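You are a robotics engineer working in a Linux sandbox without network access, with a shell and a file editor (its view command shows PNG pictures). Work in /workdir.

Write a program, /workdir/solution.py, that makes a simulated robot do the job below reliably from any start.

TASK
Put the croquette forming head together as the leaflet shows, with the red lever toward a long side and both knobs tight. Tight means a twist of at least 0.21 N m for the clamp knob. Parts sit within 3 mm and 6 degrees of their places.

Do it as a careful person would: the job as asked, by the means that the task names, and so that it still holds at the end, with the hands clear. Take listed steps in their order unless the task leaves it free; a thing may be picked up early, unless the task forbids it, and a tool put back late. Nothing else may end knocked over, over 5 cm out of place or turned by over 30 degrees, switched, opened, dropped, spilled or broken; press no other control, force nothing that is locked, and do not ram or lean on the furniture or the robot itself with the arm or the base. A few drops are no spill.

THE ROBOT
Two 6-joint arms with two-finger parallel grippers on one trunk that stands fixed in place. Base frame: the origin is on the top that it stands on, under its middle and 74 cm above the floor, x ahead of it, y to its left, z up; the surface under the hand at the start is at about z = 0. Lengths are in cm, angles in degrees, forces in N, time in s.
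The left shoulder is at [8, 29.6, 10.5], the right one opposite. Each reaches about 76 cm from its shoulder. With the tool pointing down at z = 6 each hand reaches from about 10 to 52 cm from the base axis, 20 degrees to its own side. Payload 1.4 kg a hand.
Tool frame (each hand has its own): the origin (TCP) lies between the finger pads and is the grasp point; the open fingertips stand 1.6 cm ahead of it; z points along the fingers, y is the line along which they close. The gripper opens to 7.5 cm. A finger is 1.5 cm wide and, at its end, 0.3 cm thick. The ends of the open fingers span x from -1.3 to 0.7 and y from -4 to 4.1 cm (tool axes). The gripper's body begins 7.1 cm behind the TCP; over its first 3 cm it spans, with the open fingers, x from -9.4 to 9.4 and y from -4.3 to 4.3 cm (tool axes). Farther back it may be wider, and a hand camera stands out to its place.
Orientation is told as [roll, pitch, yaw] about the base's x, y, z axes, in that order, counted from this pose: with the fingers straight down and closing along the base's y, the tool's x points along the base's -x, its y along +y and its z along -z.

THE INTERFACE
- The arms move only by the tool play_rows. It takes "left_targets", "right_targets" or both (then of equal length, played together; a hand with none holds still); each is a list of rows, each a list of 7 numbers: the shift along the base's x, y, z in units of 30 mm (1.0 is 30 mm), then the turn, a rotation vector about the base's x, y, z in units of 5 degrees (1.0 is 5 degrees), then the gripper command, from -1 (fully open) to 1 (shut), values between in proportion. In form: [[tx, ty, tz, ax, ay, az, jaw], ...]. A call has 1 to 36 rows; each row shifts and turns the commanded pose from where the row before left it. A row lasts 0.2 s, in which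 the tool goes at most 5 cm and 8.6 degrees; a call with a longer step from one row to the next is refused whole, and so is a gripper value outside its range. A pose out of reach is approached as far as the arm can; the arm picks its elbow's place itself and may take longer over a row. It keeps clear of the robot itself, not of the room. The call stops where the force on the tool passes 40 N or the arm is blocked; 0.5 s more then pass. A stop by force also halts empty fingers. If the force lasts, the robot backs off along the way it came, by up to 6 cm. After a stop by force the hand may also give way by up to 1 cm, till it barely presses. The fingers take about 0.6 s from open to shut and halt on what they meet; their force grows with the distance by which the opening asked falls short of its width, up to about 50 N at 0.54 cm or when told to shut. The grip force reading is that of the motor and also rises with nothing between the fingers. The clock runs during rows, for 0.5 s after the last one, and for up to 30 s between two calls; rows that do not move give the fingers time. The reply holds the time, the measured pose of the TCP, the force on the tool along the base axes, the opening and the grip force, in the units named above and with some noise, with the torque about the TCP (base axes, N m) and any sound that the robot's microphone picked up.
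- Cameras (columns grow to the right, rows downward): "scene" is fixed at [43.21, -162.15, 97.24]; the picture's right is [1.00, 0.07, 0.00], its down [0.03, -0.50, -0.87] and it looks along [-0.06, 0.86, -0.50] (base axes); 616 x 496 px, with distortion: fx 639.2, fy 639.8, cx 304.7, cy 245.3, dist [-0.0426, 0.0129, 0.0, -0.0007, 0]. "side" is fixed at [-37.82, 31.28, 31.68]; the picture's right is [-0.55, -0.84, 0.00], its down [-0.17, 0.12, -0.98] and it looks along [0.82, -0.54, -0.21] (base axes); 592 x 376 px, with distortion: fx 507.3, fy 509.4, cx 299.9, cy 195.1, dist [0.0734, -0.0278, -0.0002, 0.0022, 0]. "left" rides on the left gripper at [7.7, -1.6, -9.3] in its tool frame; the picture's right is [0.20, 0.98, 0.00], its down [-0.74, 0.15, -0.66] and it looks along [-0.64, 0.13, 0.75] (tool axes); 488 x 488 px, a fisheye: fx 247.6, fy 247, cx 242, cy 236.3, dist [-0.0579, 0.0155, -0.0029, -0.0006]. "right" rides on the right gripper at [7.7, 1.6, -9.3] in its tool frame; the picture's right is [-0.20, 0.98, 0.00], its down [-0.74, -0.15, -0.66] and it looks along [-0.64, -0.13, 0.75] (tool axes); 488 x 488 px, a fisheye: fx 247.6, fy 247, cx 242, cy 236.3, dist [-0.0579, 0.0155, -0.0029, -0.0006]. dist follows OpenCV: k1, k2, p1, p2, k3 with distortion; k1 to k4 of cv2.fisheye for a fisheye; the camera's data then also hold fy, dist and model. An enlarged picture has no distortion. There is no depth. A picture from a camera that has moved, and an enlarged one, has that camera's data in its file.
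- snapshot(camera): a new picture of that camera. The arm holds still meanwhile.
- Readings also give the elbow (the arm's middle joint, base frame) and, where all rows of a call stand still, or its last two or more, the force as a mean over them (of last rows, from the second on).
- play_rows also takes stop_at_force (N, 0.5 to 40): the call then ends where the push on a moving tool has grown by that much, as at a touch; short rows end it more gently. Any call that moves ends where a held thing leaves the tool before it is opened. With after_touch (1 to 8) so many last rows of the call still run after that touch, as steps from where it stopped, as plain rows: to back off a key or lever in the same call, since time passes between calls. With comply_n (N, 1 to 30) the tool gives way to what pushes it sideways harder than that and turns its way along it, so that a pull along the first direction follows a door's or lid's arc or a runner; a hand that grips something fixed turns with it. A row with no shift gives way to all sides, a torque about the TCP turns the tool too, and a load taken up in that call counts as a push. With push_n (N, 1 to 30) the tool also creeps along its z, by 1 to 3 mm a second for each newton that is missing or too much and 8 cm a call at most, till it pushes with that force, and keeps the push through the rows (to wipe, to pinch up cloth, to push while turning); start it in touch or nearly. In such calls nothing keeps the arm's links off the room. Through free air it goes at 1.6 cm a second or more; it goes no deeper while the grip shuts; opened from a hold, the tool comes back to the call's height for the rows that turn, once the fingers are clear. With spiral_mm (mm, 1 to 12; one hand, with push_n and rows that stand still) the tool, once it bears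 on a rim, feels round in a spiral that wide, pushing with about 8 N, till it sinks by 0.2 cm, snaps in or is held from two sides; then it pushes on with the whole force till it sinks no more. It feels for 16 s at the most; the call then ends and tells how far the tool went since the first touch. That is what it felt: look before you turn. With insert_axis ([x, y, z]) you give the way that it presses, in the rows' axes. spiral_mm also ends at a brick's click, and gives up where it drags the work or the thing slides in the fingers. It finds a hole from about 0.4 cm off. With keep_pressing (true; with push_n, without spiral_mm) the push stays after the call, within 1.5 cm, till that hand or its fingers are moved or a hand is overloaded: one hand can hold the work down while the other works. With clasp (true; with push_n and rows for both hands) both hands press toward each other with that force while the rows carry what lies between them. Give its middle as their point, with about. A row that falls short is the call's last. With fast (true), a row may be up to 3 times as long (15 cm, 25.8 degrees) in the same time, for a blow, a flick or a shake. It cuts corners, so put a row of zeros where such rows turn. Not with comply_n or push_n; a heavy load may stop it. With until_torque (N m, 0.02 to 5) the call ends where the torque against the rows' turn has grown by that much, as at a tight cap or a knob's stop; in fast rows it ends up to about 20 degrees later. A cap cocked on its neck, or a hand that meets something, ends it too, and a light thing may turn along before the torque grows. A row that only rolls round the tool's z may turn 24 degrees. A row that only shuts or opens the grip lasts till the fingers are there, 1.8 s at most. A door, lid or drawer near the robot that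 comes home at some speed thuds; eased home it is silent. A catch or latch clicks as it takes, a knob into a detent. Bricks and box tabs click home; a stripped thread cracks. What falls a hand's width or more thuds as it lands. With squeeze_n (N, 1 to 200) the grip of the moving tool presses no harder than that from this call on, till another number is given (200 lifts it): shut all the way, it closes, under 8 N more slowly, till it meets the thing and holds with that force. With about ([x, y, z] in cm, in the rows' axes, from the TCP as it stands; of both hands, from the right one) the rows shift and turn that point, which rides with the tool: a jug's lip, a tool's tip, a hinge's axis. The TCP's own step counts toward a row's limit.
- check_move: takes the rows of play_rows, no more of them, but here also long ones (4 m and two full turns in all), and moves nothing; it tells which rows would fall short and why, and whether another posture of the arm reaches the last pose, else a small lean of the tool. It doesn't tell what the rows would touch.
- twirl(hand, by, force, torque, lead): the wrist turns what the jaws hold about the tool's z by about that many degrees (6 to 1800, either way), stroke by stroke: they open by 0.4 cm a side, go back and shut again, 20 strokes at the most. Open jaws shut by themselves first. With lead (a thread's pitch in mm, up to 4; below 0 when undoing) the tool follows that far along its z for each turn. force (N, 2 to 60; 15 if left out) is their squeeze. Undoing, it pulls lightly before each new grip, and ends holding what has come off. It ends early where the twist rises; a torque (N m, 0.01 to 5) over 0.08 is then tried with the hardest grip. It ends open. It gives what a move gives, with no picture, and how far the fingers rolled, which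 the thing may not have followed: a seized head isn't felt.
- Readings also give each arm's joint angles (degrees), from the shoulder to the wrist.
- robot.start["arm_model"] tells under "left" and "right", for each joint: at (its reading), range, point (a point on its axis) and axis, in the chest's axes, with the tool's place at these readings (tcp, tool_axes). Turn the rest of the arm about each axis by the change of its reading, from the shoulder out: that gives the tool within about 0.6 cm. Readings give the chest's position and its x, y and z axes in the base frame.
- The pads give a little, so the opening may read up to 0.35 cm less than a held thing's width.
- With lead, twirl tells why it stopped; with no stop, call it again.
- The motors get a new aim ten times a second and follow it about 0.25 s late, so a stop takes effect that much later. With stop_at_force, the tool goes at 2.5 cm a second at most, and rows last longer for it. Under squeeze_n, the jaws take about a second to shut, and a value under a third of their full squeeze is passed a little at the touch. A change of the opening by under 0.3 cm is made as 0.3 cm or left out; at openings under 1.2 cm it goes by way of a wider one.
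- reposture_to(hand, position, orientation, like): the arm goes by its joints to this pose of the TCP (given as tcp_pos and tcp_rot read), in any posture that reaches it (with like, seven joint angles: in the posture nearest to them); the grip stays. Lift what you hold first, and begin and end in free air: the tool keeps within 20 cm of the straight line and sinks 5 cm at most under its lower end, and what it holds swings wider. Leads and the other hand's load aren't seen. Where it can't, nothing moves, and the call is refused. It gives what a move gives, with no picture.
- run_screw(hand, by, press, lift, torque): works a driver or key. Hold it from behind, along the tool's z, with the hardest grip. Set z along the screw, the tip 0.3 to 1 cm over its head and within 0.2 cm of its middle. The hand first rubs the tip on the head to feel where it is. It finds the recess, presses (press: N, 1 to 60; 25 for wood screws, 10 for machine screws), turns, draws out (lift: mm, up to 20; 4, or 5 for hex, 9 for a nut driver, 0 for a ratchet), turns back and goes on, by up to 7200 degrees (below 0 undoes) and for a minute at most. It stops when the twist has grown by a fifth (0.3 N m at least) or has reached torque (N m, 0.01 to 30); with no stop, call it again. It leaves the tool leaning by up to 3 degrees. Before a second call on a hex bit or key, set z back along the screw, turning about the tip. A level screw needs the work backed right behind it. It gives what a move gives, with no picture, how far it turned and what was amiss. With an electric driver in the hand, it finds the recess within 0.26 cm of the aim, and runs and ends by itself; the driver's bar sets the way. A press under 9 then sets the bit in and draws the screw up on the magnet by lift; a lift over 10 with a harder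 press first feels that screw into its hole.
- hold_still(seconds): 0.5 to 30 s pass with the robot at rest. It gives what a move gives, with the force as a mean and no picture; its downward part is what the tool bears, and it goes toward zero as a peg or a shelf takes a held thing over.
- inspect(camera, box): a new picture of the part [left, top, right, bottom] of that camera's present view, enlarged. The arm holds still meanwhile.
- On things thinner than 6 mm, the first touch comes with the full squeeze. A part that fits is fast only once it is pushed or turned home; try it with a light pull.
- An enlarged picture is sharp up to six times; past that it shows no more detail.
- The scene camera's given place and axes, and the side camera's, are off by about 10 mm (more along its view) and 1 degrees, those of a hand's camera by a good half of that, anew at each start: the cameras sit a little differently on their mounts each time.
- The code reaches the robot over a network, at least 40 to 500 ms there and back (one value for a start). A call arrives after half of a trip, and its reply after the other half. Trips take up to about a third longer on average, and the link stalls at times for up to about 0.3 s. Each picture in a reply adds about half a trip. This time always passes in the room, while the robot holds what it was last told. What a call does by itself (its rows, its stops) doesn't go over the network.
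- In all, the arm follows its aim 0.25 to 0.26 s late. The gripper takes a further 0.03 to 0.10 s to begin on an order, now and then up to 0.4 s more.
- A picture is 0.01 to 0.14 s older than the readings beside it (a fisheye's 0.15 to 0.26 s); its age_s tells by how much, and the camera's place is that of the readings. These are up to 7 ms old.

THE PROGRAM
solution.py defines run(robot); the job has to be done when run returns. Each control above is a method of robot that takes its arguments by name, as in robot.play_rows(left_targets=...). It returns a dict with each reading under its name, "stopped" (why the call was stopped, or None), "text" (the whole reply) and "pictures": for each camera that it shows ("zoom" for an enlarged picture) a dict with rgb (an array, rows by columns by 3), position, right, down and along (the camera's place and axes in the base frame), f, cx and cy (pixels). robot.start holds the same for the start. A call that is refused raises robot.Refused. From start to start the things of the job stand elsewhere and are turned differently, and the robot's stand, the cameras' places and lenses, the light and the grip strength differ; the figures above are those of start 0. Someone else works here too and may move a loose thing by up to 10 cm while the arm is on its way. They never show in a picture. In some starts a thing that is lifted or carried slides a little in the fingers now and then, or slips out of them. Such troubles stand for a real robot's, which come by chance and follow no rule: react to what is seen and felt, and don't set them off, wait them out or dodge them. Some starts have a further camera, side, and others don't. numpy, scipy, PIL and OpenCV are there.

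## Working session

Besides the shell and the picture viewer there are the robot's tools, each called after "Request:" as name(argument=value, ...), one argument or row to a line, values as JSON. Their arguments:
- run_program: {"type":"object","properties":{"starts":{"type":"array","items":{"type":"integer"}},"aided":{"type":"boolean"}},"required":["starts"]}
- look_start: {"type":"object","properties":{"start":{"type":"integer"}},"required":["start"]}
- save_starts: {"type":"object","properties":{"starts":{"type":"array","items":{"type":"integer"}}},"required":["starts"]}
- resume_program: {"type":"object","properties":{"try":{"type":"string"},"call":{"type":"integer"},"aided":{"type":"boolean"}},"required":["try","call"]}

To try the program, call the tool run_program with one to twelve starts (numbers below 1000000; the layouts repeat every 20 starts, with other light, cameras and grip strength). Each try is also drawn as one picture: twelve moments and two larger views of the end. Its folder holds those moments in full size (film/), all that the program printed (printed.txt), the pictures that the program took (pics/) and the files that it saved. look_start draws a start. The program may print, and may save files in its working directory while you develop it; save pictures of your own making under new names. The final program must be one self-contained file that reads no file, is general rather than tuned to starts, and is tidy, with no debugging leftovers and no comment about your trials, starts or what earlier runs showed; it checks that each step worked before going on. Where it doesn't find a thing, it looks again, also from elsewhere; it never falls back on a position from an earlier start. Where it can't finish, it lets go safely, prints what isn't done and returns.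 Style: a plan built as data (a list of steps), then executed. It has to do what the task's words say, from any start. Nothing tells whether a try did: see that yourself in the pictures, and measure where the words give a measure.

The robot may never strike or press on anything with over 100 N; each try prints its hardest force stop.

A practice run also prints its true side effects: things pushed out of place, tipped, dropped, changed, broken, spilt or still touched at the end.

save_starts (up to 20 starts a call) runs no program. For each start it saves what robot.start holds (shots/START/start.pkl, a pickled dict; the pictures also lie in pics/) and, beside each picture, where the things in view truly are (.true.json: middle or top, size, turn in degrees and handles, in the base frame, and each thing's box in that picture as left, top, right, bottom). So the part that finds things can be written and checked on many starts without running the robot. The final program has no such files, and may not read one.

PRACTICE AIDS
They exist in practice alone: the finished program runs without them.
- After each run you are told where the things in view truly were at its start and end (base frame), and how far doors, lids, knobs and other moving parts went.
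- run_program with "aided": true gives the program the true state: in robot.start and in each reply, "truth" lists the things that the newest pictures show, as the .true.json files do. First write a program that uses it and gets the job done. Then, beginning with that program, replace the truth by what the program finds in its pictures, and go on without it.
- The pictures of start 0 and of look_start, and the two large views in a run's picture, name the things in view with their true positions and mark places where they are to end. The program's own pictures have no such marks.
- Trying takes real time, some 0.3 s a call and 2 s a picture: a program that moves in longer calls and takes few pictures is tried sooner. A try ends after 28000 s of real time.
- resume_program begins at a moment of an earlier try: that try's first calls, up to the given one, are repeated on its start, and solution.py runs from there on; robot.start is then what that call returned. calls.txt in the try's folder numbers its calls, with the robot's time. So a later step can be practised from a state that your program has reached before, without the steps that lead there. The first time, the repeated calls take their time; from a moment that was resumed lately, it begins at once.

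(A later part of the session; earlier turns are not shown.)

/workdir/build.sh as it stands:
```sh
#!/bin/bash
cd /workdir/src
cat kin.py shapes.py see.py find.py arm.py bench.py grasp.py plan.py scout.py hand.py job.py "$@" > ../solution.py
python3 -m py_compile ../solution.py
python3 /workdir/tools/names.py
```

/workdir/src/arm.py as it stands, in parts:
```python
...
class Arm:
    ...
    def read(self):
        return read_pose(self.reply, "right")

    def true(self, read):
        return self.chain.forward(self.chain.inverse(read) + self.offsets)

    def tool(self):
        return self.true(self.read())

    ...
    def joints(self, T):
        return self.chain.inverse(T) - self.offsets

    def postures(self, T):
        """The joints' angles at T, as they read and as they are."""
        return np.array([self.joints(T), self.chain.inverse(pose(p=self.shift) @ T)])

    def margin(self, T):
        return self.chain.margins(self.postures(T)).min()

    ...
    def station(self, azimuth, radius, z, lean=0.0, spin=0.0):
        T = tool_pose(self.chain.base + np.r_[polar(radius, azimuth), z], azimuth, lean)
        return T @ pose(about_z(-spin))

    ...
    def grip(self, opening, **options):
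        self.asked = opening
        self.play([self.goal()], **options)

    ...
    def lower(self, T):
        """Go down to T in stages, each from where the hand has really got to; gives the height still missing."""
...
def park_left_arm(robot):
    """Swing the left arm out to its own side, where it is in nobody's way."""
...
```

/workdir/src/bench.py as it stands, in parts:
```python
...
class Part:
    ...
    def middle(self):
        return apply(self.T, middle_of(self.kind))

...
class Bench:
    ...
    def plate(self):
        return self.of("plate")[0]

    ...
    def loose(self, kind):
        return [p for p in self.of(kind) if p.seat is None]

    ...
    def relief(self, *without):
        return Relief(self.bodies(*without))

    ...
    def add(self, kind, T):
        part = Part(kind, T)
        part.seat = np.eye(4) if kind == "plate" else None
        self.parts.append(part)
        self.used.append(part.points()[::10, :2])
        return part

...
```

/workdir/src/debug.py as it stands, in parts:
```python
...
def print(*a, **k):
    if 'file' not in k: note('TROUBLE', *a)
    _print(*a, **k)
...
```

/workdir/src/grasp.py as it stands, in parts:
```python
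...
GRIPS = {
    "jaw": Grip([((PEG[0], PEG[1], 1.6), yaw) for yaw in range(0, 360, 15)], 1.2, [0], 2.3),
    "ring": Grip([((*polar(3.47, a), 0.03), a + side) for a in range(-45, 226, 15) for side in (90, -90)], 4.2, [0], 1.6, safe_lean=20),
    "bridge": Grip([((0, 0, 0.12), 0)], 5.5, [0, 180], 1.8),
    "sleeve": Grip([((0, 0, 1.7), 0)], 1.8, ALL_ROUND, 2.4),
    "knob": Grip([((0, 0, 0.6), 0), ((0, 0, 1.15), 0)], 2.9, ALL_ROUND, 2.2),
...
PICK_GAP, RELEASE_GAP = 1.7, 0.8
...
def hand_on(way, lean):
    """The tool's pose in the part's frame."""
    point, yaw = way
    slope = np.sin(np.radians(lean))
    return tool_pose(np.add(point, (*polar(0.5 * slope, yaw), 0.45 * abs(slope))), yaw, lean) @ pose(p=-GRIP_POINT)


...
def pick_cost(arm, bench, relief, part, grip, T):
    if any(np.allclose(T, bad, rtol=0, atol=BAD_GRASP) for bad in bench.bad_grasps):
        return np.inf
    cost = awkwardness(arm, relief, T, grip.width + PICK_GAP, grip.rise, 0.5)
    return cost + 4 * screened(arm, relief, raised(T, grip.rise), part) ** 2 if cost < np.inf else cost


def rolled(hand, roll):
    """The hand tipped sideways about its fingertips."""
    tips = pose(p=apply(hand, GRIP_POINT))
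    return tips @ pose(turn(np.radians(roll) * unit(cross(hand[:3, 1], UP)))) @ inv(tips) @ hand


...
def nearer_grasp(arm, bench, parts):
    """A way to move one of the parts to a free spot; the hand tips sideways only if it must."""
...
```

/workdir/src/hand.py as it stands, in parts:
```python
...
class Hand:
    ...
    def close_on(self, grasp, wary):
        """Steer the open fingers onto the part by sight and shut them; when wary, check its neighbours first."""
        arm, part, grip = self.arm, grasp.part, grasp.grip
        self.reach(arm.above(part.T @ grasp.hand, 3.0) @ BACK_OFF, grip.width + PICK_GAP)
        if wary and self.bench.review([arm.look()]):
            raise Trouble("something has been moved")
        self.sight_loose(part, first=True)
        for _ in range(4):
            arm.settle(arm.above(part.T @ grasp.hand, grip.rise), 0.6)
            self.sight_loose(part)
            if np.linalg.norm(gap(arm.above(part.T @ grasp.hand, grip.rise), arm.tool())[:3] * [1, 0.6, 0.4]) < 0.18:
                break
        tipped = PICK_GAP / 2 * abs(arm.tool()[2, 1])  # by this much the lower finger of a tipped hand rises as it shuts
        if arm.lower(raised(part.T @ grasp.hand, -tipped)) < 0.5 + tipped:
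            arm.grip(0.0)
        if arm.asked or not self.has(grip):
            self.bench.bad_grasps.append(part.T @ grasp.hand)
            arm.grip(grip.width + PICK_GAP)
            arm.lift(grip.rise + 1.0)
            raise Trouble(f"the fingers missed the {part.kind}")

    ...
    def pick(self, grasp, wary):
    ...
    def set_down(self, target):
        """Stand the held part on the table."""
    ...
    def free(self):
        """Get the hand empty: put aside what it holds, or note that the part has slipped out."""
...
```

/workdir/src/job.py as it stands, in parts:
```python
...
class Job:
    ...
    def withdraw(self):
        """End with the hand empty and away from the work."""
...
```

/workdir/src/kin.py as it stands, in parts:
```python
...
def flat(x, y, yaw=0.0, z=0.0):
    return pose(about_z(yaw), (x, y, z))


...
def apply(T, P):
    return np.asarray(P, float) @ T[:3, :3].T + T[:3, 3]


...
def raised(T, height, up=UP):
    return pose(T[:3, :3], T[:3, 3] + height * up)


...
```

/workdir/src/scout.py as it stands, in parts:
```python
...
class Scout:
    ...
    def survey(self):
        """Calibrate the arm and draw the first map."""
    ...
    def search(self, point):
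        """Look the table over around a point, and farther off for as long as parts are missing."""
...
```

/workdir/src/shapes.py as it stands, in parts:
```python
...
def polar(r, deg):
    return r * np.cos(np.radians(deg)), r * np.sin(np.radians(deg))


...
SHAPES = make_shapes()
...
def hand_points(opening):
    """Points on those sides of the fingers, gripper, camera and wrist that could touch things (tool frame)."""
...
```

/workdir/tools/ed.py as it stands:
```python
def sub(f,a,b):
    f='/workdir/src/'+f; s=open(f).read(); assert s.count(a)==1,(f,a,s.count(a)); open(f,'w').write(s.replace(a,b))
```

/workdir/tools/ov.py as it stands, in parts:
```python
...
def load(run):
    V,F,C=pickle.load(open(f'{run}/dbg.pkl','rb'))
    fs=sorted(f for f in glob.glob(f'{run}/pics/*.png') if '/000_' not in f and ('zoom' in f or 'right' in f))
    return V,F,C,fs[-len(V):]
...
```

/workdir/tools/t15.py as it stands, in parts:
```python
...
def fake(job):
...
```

```bash
cd /workdir; cat > tools/t26.py <<'EOF'
exec(open('/workdir/tools/t15.py').read().split("if __name__")[0])
d=pickle.load(open('runs/025_start48/state12.pkl','rb'))
job=Job(R);arm=job.arm;fake(job);b=job.bench
arm.offsets=d['offsets']
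for kind,T,seat in d['parts']: b.add(kind,T).seat=seat
b.fixtures.append((SHAPES['leaflet'],d['leaflet']));b.used=d['used']
o=arm.station(*arm.polar(b.plate.T[:3,3]),5);arm.shift=(o-arm.true(o))[:3,3]*(1,1,0)
k=b.loose('knob')[0];print(k.T[:3,3],arm.polar(k.middle()),np.degrees(arm.offsets))
rel=b.relief(k);grip=GRIPS['knob']
for way in grip.ways:
  for lean in (32,38,42,45,47,49,51):
    for roll in (0,14,-14,22,-22,30,-30):
      best=None
      for twin in range(0,360,5):
        G=k.T@rolled(flat(0,0,twin)@hand_on(way,lean),roll)
        if arm.margin(G)>1.5:
            pts=apply(G,hand_points(4.6));low=pts[np.linalg.norm(hand_points(4.6),axis=1)>4][:,2].min()
            e=np.degrees(arm.postures(G)[:,2].min())
            c=pick_cost(arm,b,rel,k,grip,G)
            if best is None or e>best[0]: best=(e,twin,low,c,np.degrees(arm.joints(G)).round())
      if best: print(way[0][2],lean,roll,'elbow %.0f twin %d low %.2f cost %.1f'%best[:4],best[4])
EOF
python3 tools/t26.py
```

```text
[ 74.399 -20.346   0.   ] (np.float64(8.0341478657116), np.float64(69.07710771578485)) [-0.     0.425 -1.164  1.188  1.636 -0.619]
0.6 42 30 elbow 32 twin 330 low 1.22 cost inf [ 7. 67. 40. 24. 94. 46.]
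0.6 42 -30 elbow 33 twin 50 low 0.31 cost inf [  8.  67.  40.  24.  79. -48.]
0.6 45 30 elbow 41 twin 330 low 1.10 cost inf [ 8. 64. 47. 17. 97. 47.]
0.6 45 -30 elbow 41 twin 45 low -0.31 cost inf [  9.  64.  47.  17.  81. -45.]
0.6 47 22 elbow 29 twin 340 low 0.97 cost inf [ 8. 68. 37. 24. 95. 35.]
0.6 47 -22 elbow 29 twin 35 low -0.23 cost inf [  9.  68.  37.  24.  83. -33.]
0.6 47 30 elbow 45 twin 335 low 0.88 cost inf [ 7. 63. 50. 13. 94. 43.]
0.6 47 -30 elbow 45 twin 45 low -0.72 cost inf [  8.  62.  51.  13.  79. -45.]
0.6 49 22 elbow 37 twin 340 low 0.52 cost inf [ 8. 65. 43. 19. 96. 35.]
0.6 49 -22 elbow 37 twin 35 low -0.67 cost inf [  8.  65.  43.  19.  82. -33.]
0.6 49 30 elbow 49 twin 335 low 0.46 cost inf [ 7. 61. 54.  9. 96. 43.]
0.6 49 -30 elbow 49 twin 40 low -1.14 cost inf [  9.  61.  54.   9.  82. -41.]
0.6 51 14 elbow 32 twin 350 low 0.13 cost inf [ 8. 67. 39. 21. 94. 23.]
0.6 51 -14 elbow 32 twin 25 low -0.65 cost inf [  8.  67.  39.  21.  84. -21.]
0.6 51 22 elbow 43 twin 345 low 0.08 cost inf [ 7. 63. 48. 14. 93. 31.]
0.6 51 -22 elbow 43 twin 35 low -1.12 cost inf [  8.  63.  48.  14.  80. -33.]
0.6 51 30 elbow 53 twin 335 low 0.05 cost inf [ 8. 60. 57.  6. 97. 43.]
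0.6 51 -30 elbow 53 twin 40 low -1.55 cost inf [  8.  60.  57.   6.  80. -41.]
1.15 42 30 elbow 31 twin 330 low 1.77 cost inf [ 7. 67. 38. 25. 94. 46.]
1.15 42 -30 elbow 31 twin 50 low 0.86 cost inf [  8.  67.  39.  25.  79. -48.]
1.15 45 30 elbow 40 twin 330 low 1.65 cost inf [ 8. 64. 46. 18. 97. 47.]
1.15 45 -30 elbow 40 twin 45 low 0.24 cost inf [  9.  64.  46.  18.  81. -45.]
1.15 47 22 elbow 27 twin 340 low 1.52 cost 5.1 [ 8. 68. 36. 25. 95. 35.]
1.15 47 -22 elbow 27 twin 35 low 0.32 cost inf [  9.  68.  36.  25.  83. -33.]
1.15 47 30 elbow 45 twin 335 low 1.43 cost inf [ 7. 62. 50. 14. 94. 43.]
1.15 47 -30 elbow 45 twin 45 low -0.17 cost inf [  8.  62.  50.  14.  79. -45.]
1.15 49 22 elbow 36 twin 340 low 1.07 cost 3.2 [ 8. 65. 42. 20. 96. 35.]
1.15 49 -22 elbow 36 twin 35 low -0.12 cost inf [  8.  65.  42.  20.  82. -33.]
1.15 49 30 elbow 49 twin 335 low 1.01 cost inf [ 7. 61. 53. 10. 96. 43.]
1.15 49 -30 elbow 49 twin 40 low -0.59 cost inf [  9.  61.  53.  10.  82. -41.]
1.15 51 14 elbow 30 twin 350 low 0.68 cost inf [ 8. 67. 38. 22. 94. 23.]
1.15 51 -14 elbow 31 twin 25 low -0.10 cost inf [  8.  67.  38.  22.  84. -21.]
1.15 51 22 elbow 42 twin 345 low 0.63 cost inf [ 7. 63. 48. 15. 93. 31.]
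1.15 51 -22 elbow 42 twin 35 low -0.57 cost inf [  8.  63.  48.  15.  80. -33.]
1.15 51 30 elbow 52 twin 335 low 0.60 cost inf [ 8. 60. 57.  7. 97. 43.]
1.15 51 -30 elbow 52 twin 40 low -1.00 cost inf [  8.  60.  57.   6.  80. -41.]
```

```bash
cd /workdir; cp -r src /tmp/src_bak8; python3 - <<'EOF'
exec(open('/workdir/tools/ed.py').read())
sub('hand.py','''        tipped = PICK_GAP / 2 * abs(arm.tool()[2, 1])  # by this much the lower finger of a tipped hand rises as it shuts
        if arm.lower(raised(part.T @ grasp.hand, -tipped)) < 0.5 + tipped:
            arm.grip(0.0)
''','''        T, tipped = part.T @ grasp.hand, abs(arm.tool()[2, 1])
        if tipped > 0.15:  # the lower finger rises as the hand closes, which makes room to go deeper
            arm.lower(T)
            arm.grip(grip.width + 0.6)
        if arm.lower(raised(T, -tipped)) < 0.5 + tipped:
            arm.grip(0.0)
''')
sub('hand.py','self.bench.bad_grasps.append(part.T @ grasp.hand)','self.bench.bad_grasps.append(T)')
EOF
cat > src/cfg.py <<'EOF'
def _run(robot):
    park_left_arm(robot); job = Job(robot); job.scout.survey(); arm, b = job.arm, job.bench
    for k in range(3):
        try:
            knob = max(b.loose('knob'), key=lambda p: arm.polar(p.middle())[1])
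            if arm.polar(knob.middle())[1] < 62: break
            g = nearer_grasp(arm, b, [knob]); job.hand.pick(g, False); job.hand.set_down(g.target); print('OK', k)
        except Trouble as t:
            print(t); w = arm.tool()[:3, 3]; job.hand.free(); job.scout.search(w)
    job.withdraw()
EOF
./build.sh debug.py cfg.py
```

```text
(no output)
```

Request:
run_program(
  starts=[8,28,48,68],
  aided=true,
)

```text
start 8: the program ran to its end; ended at 197 s after 81 calls; force stops 0; side effects: none; picture: runs/027_start8/film.png
truly, at the start (base frame, cm): forming head plate middle [50.6, -18.7, 3.6], turned -42.0 degrees; iris jaw middle [17.2, -24.8, 1.5], turned 140.0 degrees; iris jaw middle [34.8, -9.6, 1.5], turned 39.0 degrees; iris jaw middle [25.0, -15.6, 1.5], turned -21.0 degrees; iris jaw middle [29.5, 13.4, 1.5], turned 167.0 degrees; iris jaw middle [44.5, -0.1, 1.5], turned 165.0 degrees; iris jaw middle [35.8, 4.0, 1.5], turned 114.0 degrees; drive ring middle [62.6, -31.8, 1.7], turned 141.0 degrees; bridge plate middle [39.9, -29.1, 0.5], turned -40.0 degrees; dough nozzle middle [51.1, -41.0, 1.7], turned 78.0 degrees; filling tube middle [20.7, -6.3, 2.2], turned 62.0 degrees; spacer sleeve middle [38.3, -47.2, 1.6], turned -98.0 degrees; spacer sleeve middle [51.2, -48.6, 1.6], turned -25.0 degrees; clamp knob middle [38.4, -39.1, 0.9], turned -1.0 degrees; clamp knob middle [74.1, -19.7, 0.9], turned 152.0 degrees; forming head leaflet middle [58.6, 10.2, 13.3], turned -44.0 degrees
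truly, at the end (base frame, cm): forming head plate middle [50.6, -18.7, 3.6], turned -42.0 degrees; iris jaw middle [17.2, -24.8, 1.5], turned 140.0 degrees; iris jaw middle [34.8, -9.6, 1.5], turned 39.0 degrees; iris jaw middle [25.0, -15.6, 1.5], turned -21.0 degrees; iris jaw middle [29.5, 13.4, 1.5], turned 167.0 degrees; iris jaw middle [44.5, -0.1, 1.5], turned 165.0 degrees; iris jaw middle [35.8, 4.0, 1.5], turned 114.0 degrees; drive ring middle [62.6, -31.8, 1.7], turned 141.0 degrees; bridge plate middle [39.9, -29.1, 0.5], turned -40.0 degrees; dough nozzle middle [51.1, -41.0, 1.7], turned 78.0 degrees; filling tube middle [20.7, -6.3, 2.2], turned 62.0 degrees; spacer sleeve middle [38.3, -47.2, 1.6], turned -98.0 degrees; spacer sleeve middle [51.2, -48.6, 1.6], turned -25.0 degrees; clamp knob middle [38.4, -39.1, 0.9], turned -1.0 degrees; clamp knob middle [26.5, -3.3, 0.9], turned -159.0 degrees
OK 0
calls 81 time 242 cpu 54 MB 456

start 28: the program ran to its end; ended at 209 s after 84 calls; force stops 0; side effects: none; picture: runs/027_start28/film.png
truly, at the start (base frame, cm): forming head plate middle [50.6, -18.7, 3.6], turned -42.0 degrees; iris jaw middle [17.2, -24.8, 1.5], turned 140.0 degrees; iris jaw middle [34.8, -9.6, 1.5], turned 39.0 degrees; iris jaw middle [25.0, -15.6, 1.5], turned -21.0 degrees; iris jaw middle [29.5, 13.4, 1.5], turned 167.0 degrees; iris jaw middle [44.5, -0.1, 1.5], turned 165.0 degrees; iris jaw middle [35.8, 4.0, 1.5], turned 114.0 degrees; drive ring middle [62.6, -31.8, 1.7], turned 141.0 degrees; bridge plate middle [39.9, -29.1, 0.5], turned -40.0 degrees; dough nozzle middle [51.1, -41.0, 1.7], turned 78.0 degrees; filling tube middle [20.7, -6.3, 2.2], turned 62.0 degrees;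 spacer sleeve middle [38.3, -47.2, 1.6], turned -98.0 degrees; spacer sleeve middle [51.2, -48.6, 1.6], turned -25.0 degrees; clamp knob middle [38.4, -39.1, 0.9], turned -1.0 degrees; clamp knob middle [74.1, -19.7, 0.9], turned 152.0 degrees; forming head leaflet middle [58.6, 10.2, 13.3], turned -44.0 degrees
truly, at the end (base frame, cm): forming head plate middle [50.6, -18.7, 3.6], turned -42.0 degrees; iris jaw middle [17.2, -24.8, 1.5], turned 140.0 degrees; iris jaw middle [34.8, -9.6, 1.5], turned 39.0 degrees; iris jaw middle [25.0, -15.6, 1.5], turned -21.0 degrees; iris jaw middle [29.5, 13.4, 1.5], turned 167.0 degrees; iris jaw middle [44.5, -0.1, 1.5], turned 165.0 degrees; iris jaw middle [35.8, 4.0, 1.5], turned 114.0 degrees; drive ring middle [62.6, -31.8, 1.7], turned 141.0 degrees; bridge plate middle [39.9, -29.1, 0.5], turned -40.0 degrees; dough nozzle middle [51.1, -41.0, 1.7], turned 78.0 degrees; filling tube middle [20.7, -6.3, 2.2], turned 62.0 degrees; spacer sleeve middle [38.3, -47.2, 1.6], turned -98.0 degrees; spacer sleeve middle [51.2, -48.6, 1.6], turned -25.0 degrees; clamp knob middle [38.4, -39.1, 0.9], turned -1.0 degrees; clamp knob middle [26.5, -3.2, 0.9], turned -158.0 degrees
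OK 0
calls 84 time 250 cpu 53 MB 452

start 48: the program ran to its end; ended at 196 s after 80 calls; force stops 0; side effects: none; picture: runs/027_start48/film.png
truly, at the start (base frame, cm): forming head plate middle [50.6, -18.7, 3.6], turned -42.0 degrees; iris jaw middle [17.2, -24.8, 1.5], turned 140.0 degrees; iris jaw middle [34.8, -9.6, 1.5], turned 39.0 degrees; iris jaw middle [25.0, -15.6, 1.5], turned -21.0 degrees; iris jaw middle [29.5, 13.4, 1.5], turned 167.0 degrees; iris jaw middle [44.5, -0.1, 1.5], turned 165.0 degrees; iris jaw middle [35.8, 4.0, 1.5], turned 114.0 degrees; drive ring middle [62.6, -31.8, 1.7], turned 141.0 degrees; bridge plate middle [39.9, -29.1, 0.5], turned -40.0 degrees; dough nozzle middle [51.1, -41.0, 1.7], turned 78.0 degrees; filling tube middle [20.7, -6.3, 2.2], turned 62.0 degrees; spacer sleeve middle [38.3, -47.2, 1.6], turned -98.0 degrees; spacer sleeve middle [51.2, -48.6, 1.6], turned -25.0 degrees; clamp knob middle [38.4, -39.1, 0.9], turned -1.0 degrees; clamp knob middle [74.1, -19.7, 0.9], turned 152.0 degrees; forming head leaflet middle [58.6, 10.2, 13.3], turned -44.0 degrees
truly, at the end (base frame, cm): forming head plate middle [50.6, -18.7, 3.6], turned -42.0 degrees; iris jaw middle [17.2, -24.8, 1.5], turned 140.0 degrees; iris jaw middle [34.8, -9.6, 1.5], turned 39.0 degrees; iris jaw middle [25.0, -15.6, 1.5], turned -21.0 degrees; iris jaw middle [29.5, 13.4, 1.5], turned 167.0 degrees; iris jaw middle [44.5, -0.1, 1.5], turned 165.0 degrees; iris jaw middle [35.8, 4.0, 1.5], turned 114.0 degrees; drive ring middle [62.6, -31.8, 1.7], turned 141.0 degrees; bridge plate middle [39.9, -29.1, 0.5], turned -40.0 degrees; dough nozzle middle [51.1, -41.0, 1.7], turned 78.0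 degrees; filling tube middle [20.7, -6.3, 2.2], turned 62.0 degrees; spacer sleeve middle [38.3, -47.2, 1.6], turned -98.0 degrees; spacer sleeve middle [51.2, -48.6, 1.6], turned -25.0 degrees; clamp knob middle [38.4, -39.1, 0.9], turned -1.0 degrees; clamp knob middle [26.6, -3.2, 0.9], turned -148.0 degrees
OK 0
calls 80 time 238 cpu 53 MB 454

start 68: the program ran to its end; ended at 170 s after 63 calls; force stops 0; side effects: none; picture: runs/027_start68/film.png
truly, at the start (base frame, cm): forming head plate middle [50.6, -18.7, 3.6], turned -42.0 degrees; iris jaw middle [17.2, -24.8, 1.5], turned 140.0 degrees; iris jaw middle [34.8, -9.6, 1.5], turned 39.0 degrees; iris jaw middle [25.0, -15.6, 1.5], turned -21.0 degrees; iris jaw middle [29.5, 13.4, 1.5], turned 167.0 degrees; iris jaw middle [44.5, -0.1, 1.5], turned 165.0 degrees; iris jaw middle [35.8, 4.0, 1.5], turned 114.0 degrees; drive ring middle [62.6, -31.8, 1.7], turned 141.0 degrees; bridge plate middle [39.9, -29.1, 0.5], turned -40.0 degrees; dough nozzle middle [51.1, -41.0, 1.7], turned 78.0 degrees; filling tube middle [20.7, -6.3, 2.2], turned 62.0 degrees; spacer sleeve middle [38.3, -47.2, 1.6], turned -98.0 degrees; spacer sleeve middle [51.2, -48.6, 1.6], turned -25.0 degrees; clamp knob middle [38.4, -39.1, 0.9], turned -1.0 degrees; clamp knob middle [74.1, -19.7, 0.9], turned 152.0 degrees; forming head leaflet middle [58.6, 10.2, 13.3], turned -44.0 degrees
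truly, at the end (base frame, cm): forming head plate middle [50.6, -18.7, 3.6], turned -42.0 degrees; iris jaw middle [17.2, -24.8, 1.5], turned 140.0 degrees; iris jaw middle [34.8, -9.6, 1.5], turned 39.0 degrees; iris jaw middle [25.0, -15.6, 1.5], turned -21.0 degrees; iris jaw middle [29.5, 13.4, 1.5], turned 167.0 degrees; iris jaw middle [44.5, -0.1, 1.5], turned 165.0 degrees; iris jaw middle [35.8, 4.0, 1.5], turned 114.0 degrees; drive ring middle [62.6, -31.8, 1.7], turned 141.0 degrees; bridge plate middle [39.9, -29.1, 0.5], turned -40.0 degrees; dough nozzle middle [51.1, -41.0, 1.7], turned 78.0 degrees; filling tube middle [20.7, -6.3, 2.2], turned 62.0 degrees; spacer sleeve middle [38.3, -47.2, 1.6], turned -98.0 degrees; spacer sleeve middle [51.2, -48.6, 1.6], turned -25.0 degrees; clamp knob middle [38.4, -39.1, 0.9], turned -1.0 degrees; clamp knob middle [66.3, -20.9, 0.9], turned 145.0 degrees
the knob is not where it was
calls 63 time 204 cpu 54 MB 463
```

```bash
cd /workdir; for s in 8 28 48 68; do echo == $s; sed -n '/SURVEYED/,$p' runs/027_start$s/log.txt | cut -c1-170; done
```

```text
== 8
  52  159 SURVEYED []
  52  175   pick knob cost 4.0 az/r [ 7.96 69.07] q [  9.  66.  41.  21. 101.  38.] lean 53
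  55  196    fit v24 knob share 0.62 n 226 [ 0.17 -0.37  0.37 -0.22 -0.03 -0.02]
  55  196    fit v24 knob share 0.36 n 279 [ 0.28 -0.4   0.7   0.12  0.06  0.01]
  56  200    settle [-0.11  0.08  0.44  0.06 -0.31  0.1 ] [ 0.4 -0.2  0.4] q [  9.  60.  46.  22. 101.  38.] cmd-q [-0.1  0.9 -0.8  0.3  0.  -0. ]
  57  201    fit v25 knob share 0.63 n 227 [ 0.02  0.18  0.01  0.2  -0.56  0.1 ]
  58  204    settle [ 0.01  0.07 -0.08 -0.21  0.18  0.2 ] [-4.2 -0.4  0.2] q [  9.  61.  46.  21. 101.  38.] cmd-q [-0.1  0.2  0.1 -0.2 -0.   0.2]
  59  205    fit v26 knob share 0.65 n 228 [-0.06  0.09 -0.04 -0.08  0.12  0.29]
  62  208    lower [ 0.09 -0.09 -0.01 -0.05 -0.33 -0.15] [-5.7 -0.6  0.4]
  66  211    lower [ 0.14 -0.1   0.17 -0.07 -0.45 -0.18] [1.5 0.8 1. ]
  70  216    fit v27 knob share 0.20 n 213 [-0.08 -0.04 -0.16  0.2  -0.93 -1.65]
  70  216    fit v27 knob share 0.18 n 227 [-0.12 -0.03 -0.02 -0.36 -2.04  2.3 ]
  70  216    fit v27 knob share 0.20 n 213 [-0.08 -0.04 -0.16  0.2  -0.93 -1.65]
  70  217   SLID? [ 0.87 -0.4   0.18  0.    0.   -0.  ]
  70  217    fit v27 knob share 0.50 n 198 [ 0.13  0.06 -0.5   0.25  3.94 -9.01]
  70  217   picked w 2.85 hold vs plan [-0.02  0.52 -0.07 15.26 -2.6   6.33]
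  70  217   SETDOWN knob [26.94 -3.2 ]
  72  225    fit v28 knob share 0.68 n 107 [-0.01 -0.02  0.01  0.22  1.8  -1.33]
  73  228    settle [ 0.01 -0.14 -0.13  0.01  0.18 -0.06] [-0.1  0.8  1.1] q [ 59. -13. 155. -16. 108.  25.] cmd-q [ 0.   0.4  0.1 -0.5  0.2  0.1]
  77  236    touched [26.45 -3.57  2.93] [26.24 -3.85  2.69] [-0.1 -0.3 -2.4]
  79  238 TROUBLE OK 0
  81  242 TROUBLE calls 81 time 242 cpu 54 MB 456
== 28
  52  161 SURVEYED []
  52  177   pick knob cost 4.1 az/r [ 7.94 69.17] q [  9.  66.  40.  22. 101.  38.] lean 53
  55  198    fit v24 knob share 0.74 n 226 [ 0.21 -0.39  0.32 -0.15 -0.42  0.04]
  55  198    fit v24 knob share 0.32 n 280 [ 0.86 -0.71  0.25 -0.15 -0.06  0.01]
  56  201    settle [ 0.    0.13  0.31  0.17 -0.06  0.35] [-1.3  0.   0.6] q [  9.  61.  44.  22. 100.  38.] cmd-q [-0.   0.1  0.5 -0.5  0.4  0.1]
  57  202    fit v25 knob share 0.72 n 228 [-0.12  0.23  0.06  0.24 -0.07  0.03]
  58  205    settle [ 0.06  0.01  0.36 -0.03 -0.06 -0.11] [-1.1 -0.1  0.2] q [  9.  60.  45.  22. 101.  38.] cmd-q [-0.  -0.1  1.4 -1.2  0.1 -0. ]
  59  206    fit v26 knob share 0.72 n 229 [ 0.03 -0.04 -0.03  0.04 -0.03  0.03]
  60  208    settle [ 0.   -0.02 -0.37  0.04  0.16  0.09] [ 2.1  0.3 -0.6] q [  9.  61.  46.  21. 100.  38.] cmd-q [ 0.  -0.3  0.6 -0.4  0.3  0.1]
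  61  209    fit v27 knob share 0.72 n 232 [-0.02 -0.    0.05  0.15  0.02  0.03]
  62  212    settle [ 0.08 -0.01  0.18 -0.   -0.14 -0.16] [1.  0.1 0.8] q [  9.  60.  45.  22. 100.  38.] cmd-q [-0.  -0.3  1.3 -0.9  0.1 -0. ]
  63  213    fit v28 knob share 0.73 n 229 [-0.01  0.03 -0.04 -0.05  0.06  0.03]
  65  215    lower [-0.04 -0.03  0.04 -0.02  0.03 -0.2 ] [-3.2 -0.1  0.2]
  69  218    lower [ 0.09  0.    0.19  0.09 -0.55 -0.12] [-0.3  0.7  2.1]
  73  223    fit v29 knob share 0.69 n 199 [-0.15  0.09 -0.06  0.5   3.89 -8.56]
  73  223    fit v29 knob share 0.20 n 223 [-0.08 -0.02  0.05 -0.32 -0.64  4.13]
  73  223    fit v29 knob share 0.69 n 199 [-0.15  0.09 -0.06  0.5   3.89 -8.56]
  73  223   picked w 2.85 hold vs plan [-0.24  0.58 -0.06 15.45 -2.62  5.67]
  73  223   SETDOWN knob [26.93 -3.22]
  75  233    fit v30 knob share 0.82 n 99 [-0.01  0.01  0.01 -0.01  0.06 -0.09]
  76  237    settle [ 0.03 -0.11 -0.32 -0.28 -0.02  0.06] [-0.7 -0.3  0.2] q [ 58. -11. 153. -14. 107.  23.] cmd-q [ 0.4 -0.1  0.1 -0.1  0.4  0.4]
  80  244    touched [26.63 -3.45  2.94] [26.44 -3.73  2.81] [ 0.7  1.2 -0.3]
  82  246 TROUBLE OK 0
  84  250 TROUBLE calls 84 time 250 cpu 53 MB 452
== 48
  52  155 SURVEYED []
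  52  173   pick knob cost 4.0 az/r [ 8.05 69.01] q [  9.  65.  42.  21. 101.  39.] lean 53
  55  194    fit v24 knob share 0.59 n 224 [ 0.18 -0.44  0.37 -0.87 -0.04 -0.09]
  55  195    fit v24 knob share 0.36 n 278 [ 0.17 -0.44  0.75 -0.87 -0.08  0.06]
  56  198    settle [-0.06  0.02  0.29 -0.08 -0.1  -0.01] [-3.2 -0.6  0.3] q [  9.  60.  45.  22. 102.  38.] cmd-q [-0.1  0.4 -0.2 -0.1 -0.1  0. ]
  57  199    fit v25 knob share 0.56 n 226 [-0.07  0.23 -0.02  0.34  0.02  0.11]
  58  202    settle [ 0.04  0.09  0.15  0.07 -0.08  0.05] [0.7 0.1 0.5] q [  9.  61.  45.  22. 101.  38.] cmd-q [-0.1  0.2  0.3 -0.4 -0.  -0. ]
  59  203    fit v26 knob share 0.55 n 226 [ 0.01 -0.07  0.01  0.08 -0.02 -0.01]
  61  205    lower [ 0.05  0.08 -0.02  0.08 -0.16 -0.  ] [-10.   -1.   -0.9]
  65  208    lower [ 0.13  0.05  0.17  0.13 -0.21  0.07] [ 0.7 -0.1  1.1]
  69  213    fit v27 knob share 0.18 n 211 [-0.13  0.09  0.23 -0.38 -0.51  0.82]
  69  213    fit v27 knob share 0.68 n 207 [-0.    0.13  0.1  -0.49 -0.03  0.24]
  69  213    fit v27 knob share 0.68 n 207 [-0.    0.13  0.1  -0.49 -0.03  0.24]
  69  213   picked w 3.15 hold vs plan [ 0.03  0.07  0.21  0.28 -0.09  0.12]
  69  213   SETDOWN knob [26.93 -3.22]
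  71  221    fit v28 knob share 0.62 n 202 [-0.    0.    0.01 -0.01  0.03  0.08]
  72  224    settle [ 0.06 -0.12 -0.14 -0.18  0.11 -0.  ] [ 0.4 -0.6  0.7] q [ 46. -12. 155. -15.  83.  24.] cmd-q [ 0.2  0.3  0.3 -0.7  0.1  0.1]
  76  229    touched [26.8  -3.8   2.54] [26.48 -4.16  2.34] [ 0.9  0.3 -0.4]
  78  234 TROUBLE OK 0
  80  238 TROUBLE calls 80 time 238 cpu 53 MB 454
== 68
  52  145 SURVEYED []
  52  168   pick knob cost 4.0 az/r [ 8.03 69.02] q [  9.  65.  42.  21. 101.  38.] lean 53
  55  188    fit v24 knob share 0.06 n 226 [-1.71 -1.52 -0.16 -0.09 -0.03 -0.  ]
  55  188    fit v24 knob share 0.07 n 280 [-1.77 -1.47 -0.15 -0.11  0.08 -0.01]
  55  188   FORGET knob [ 74.36 -20.37   0.9 ]
  55  188 TROUBLE the knob is not where it was
  55  188 SEARCH [ 70.18 -20.11   6.91]
  62  200   part knob [ 66.64 -21.89] 0
  62  200 SEARCHED []
  63  204 TROUBLE calls 63 time 204 cpu 54 MB 463
```

```bash
cd /workdir; : > src/cfg.py; ./build.sh debug.py cfg.py
```

```text
(no output)
```

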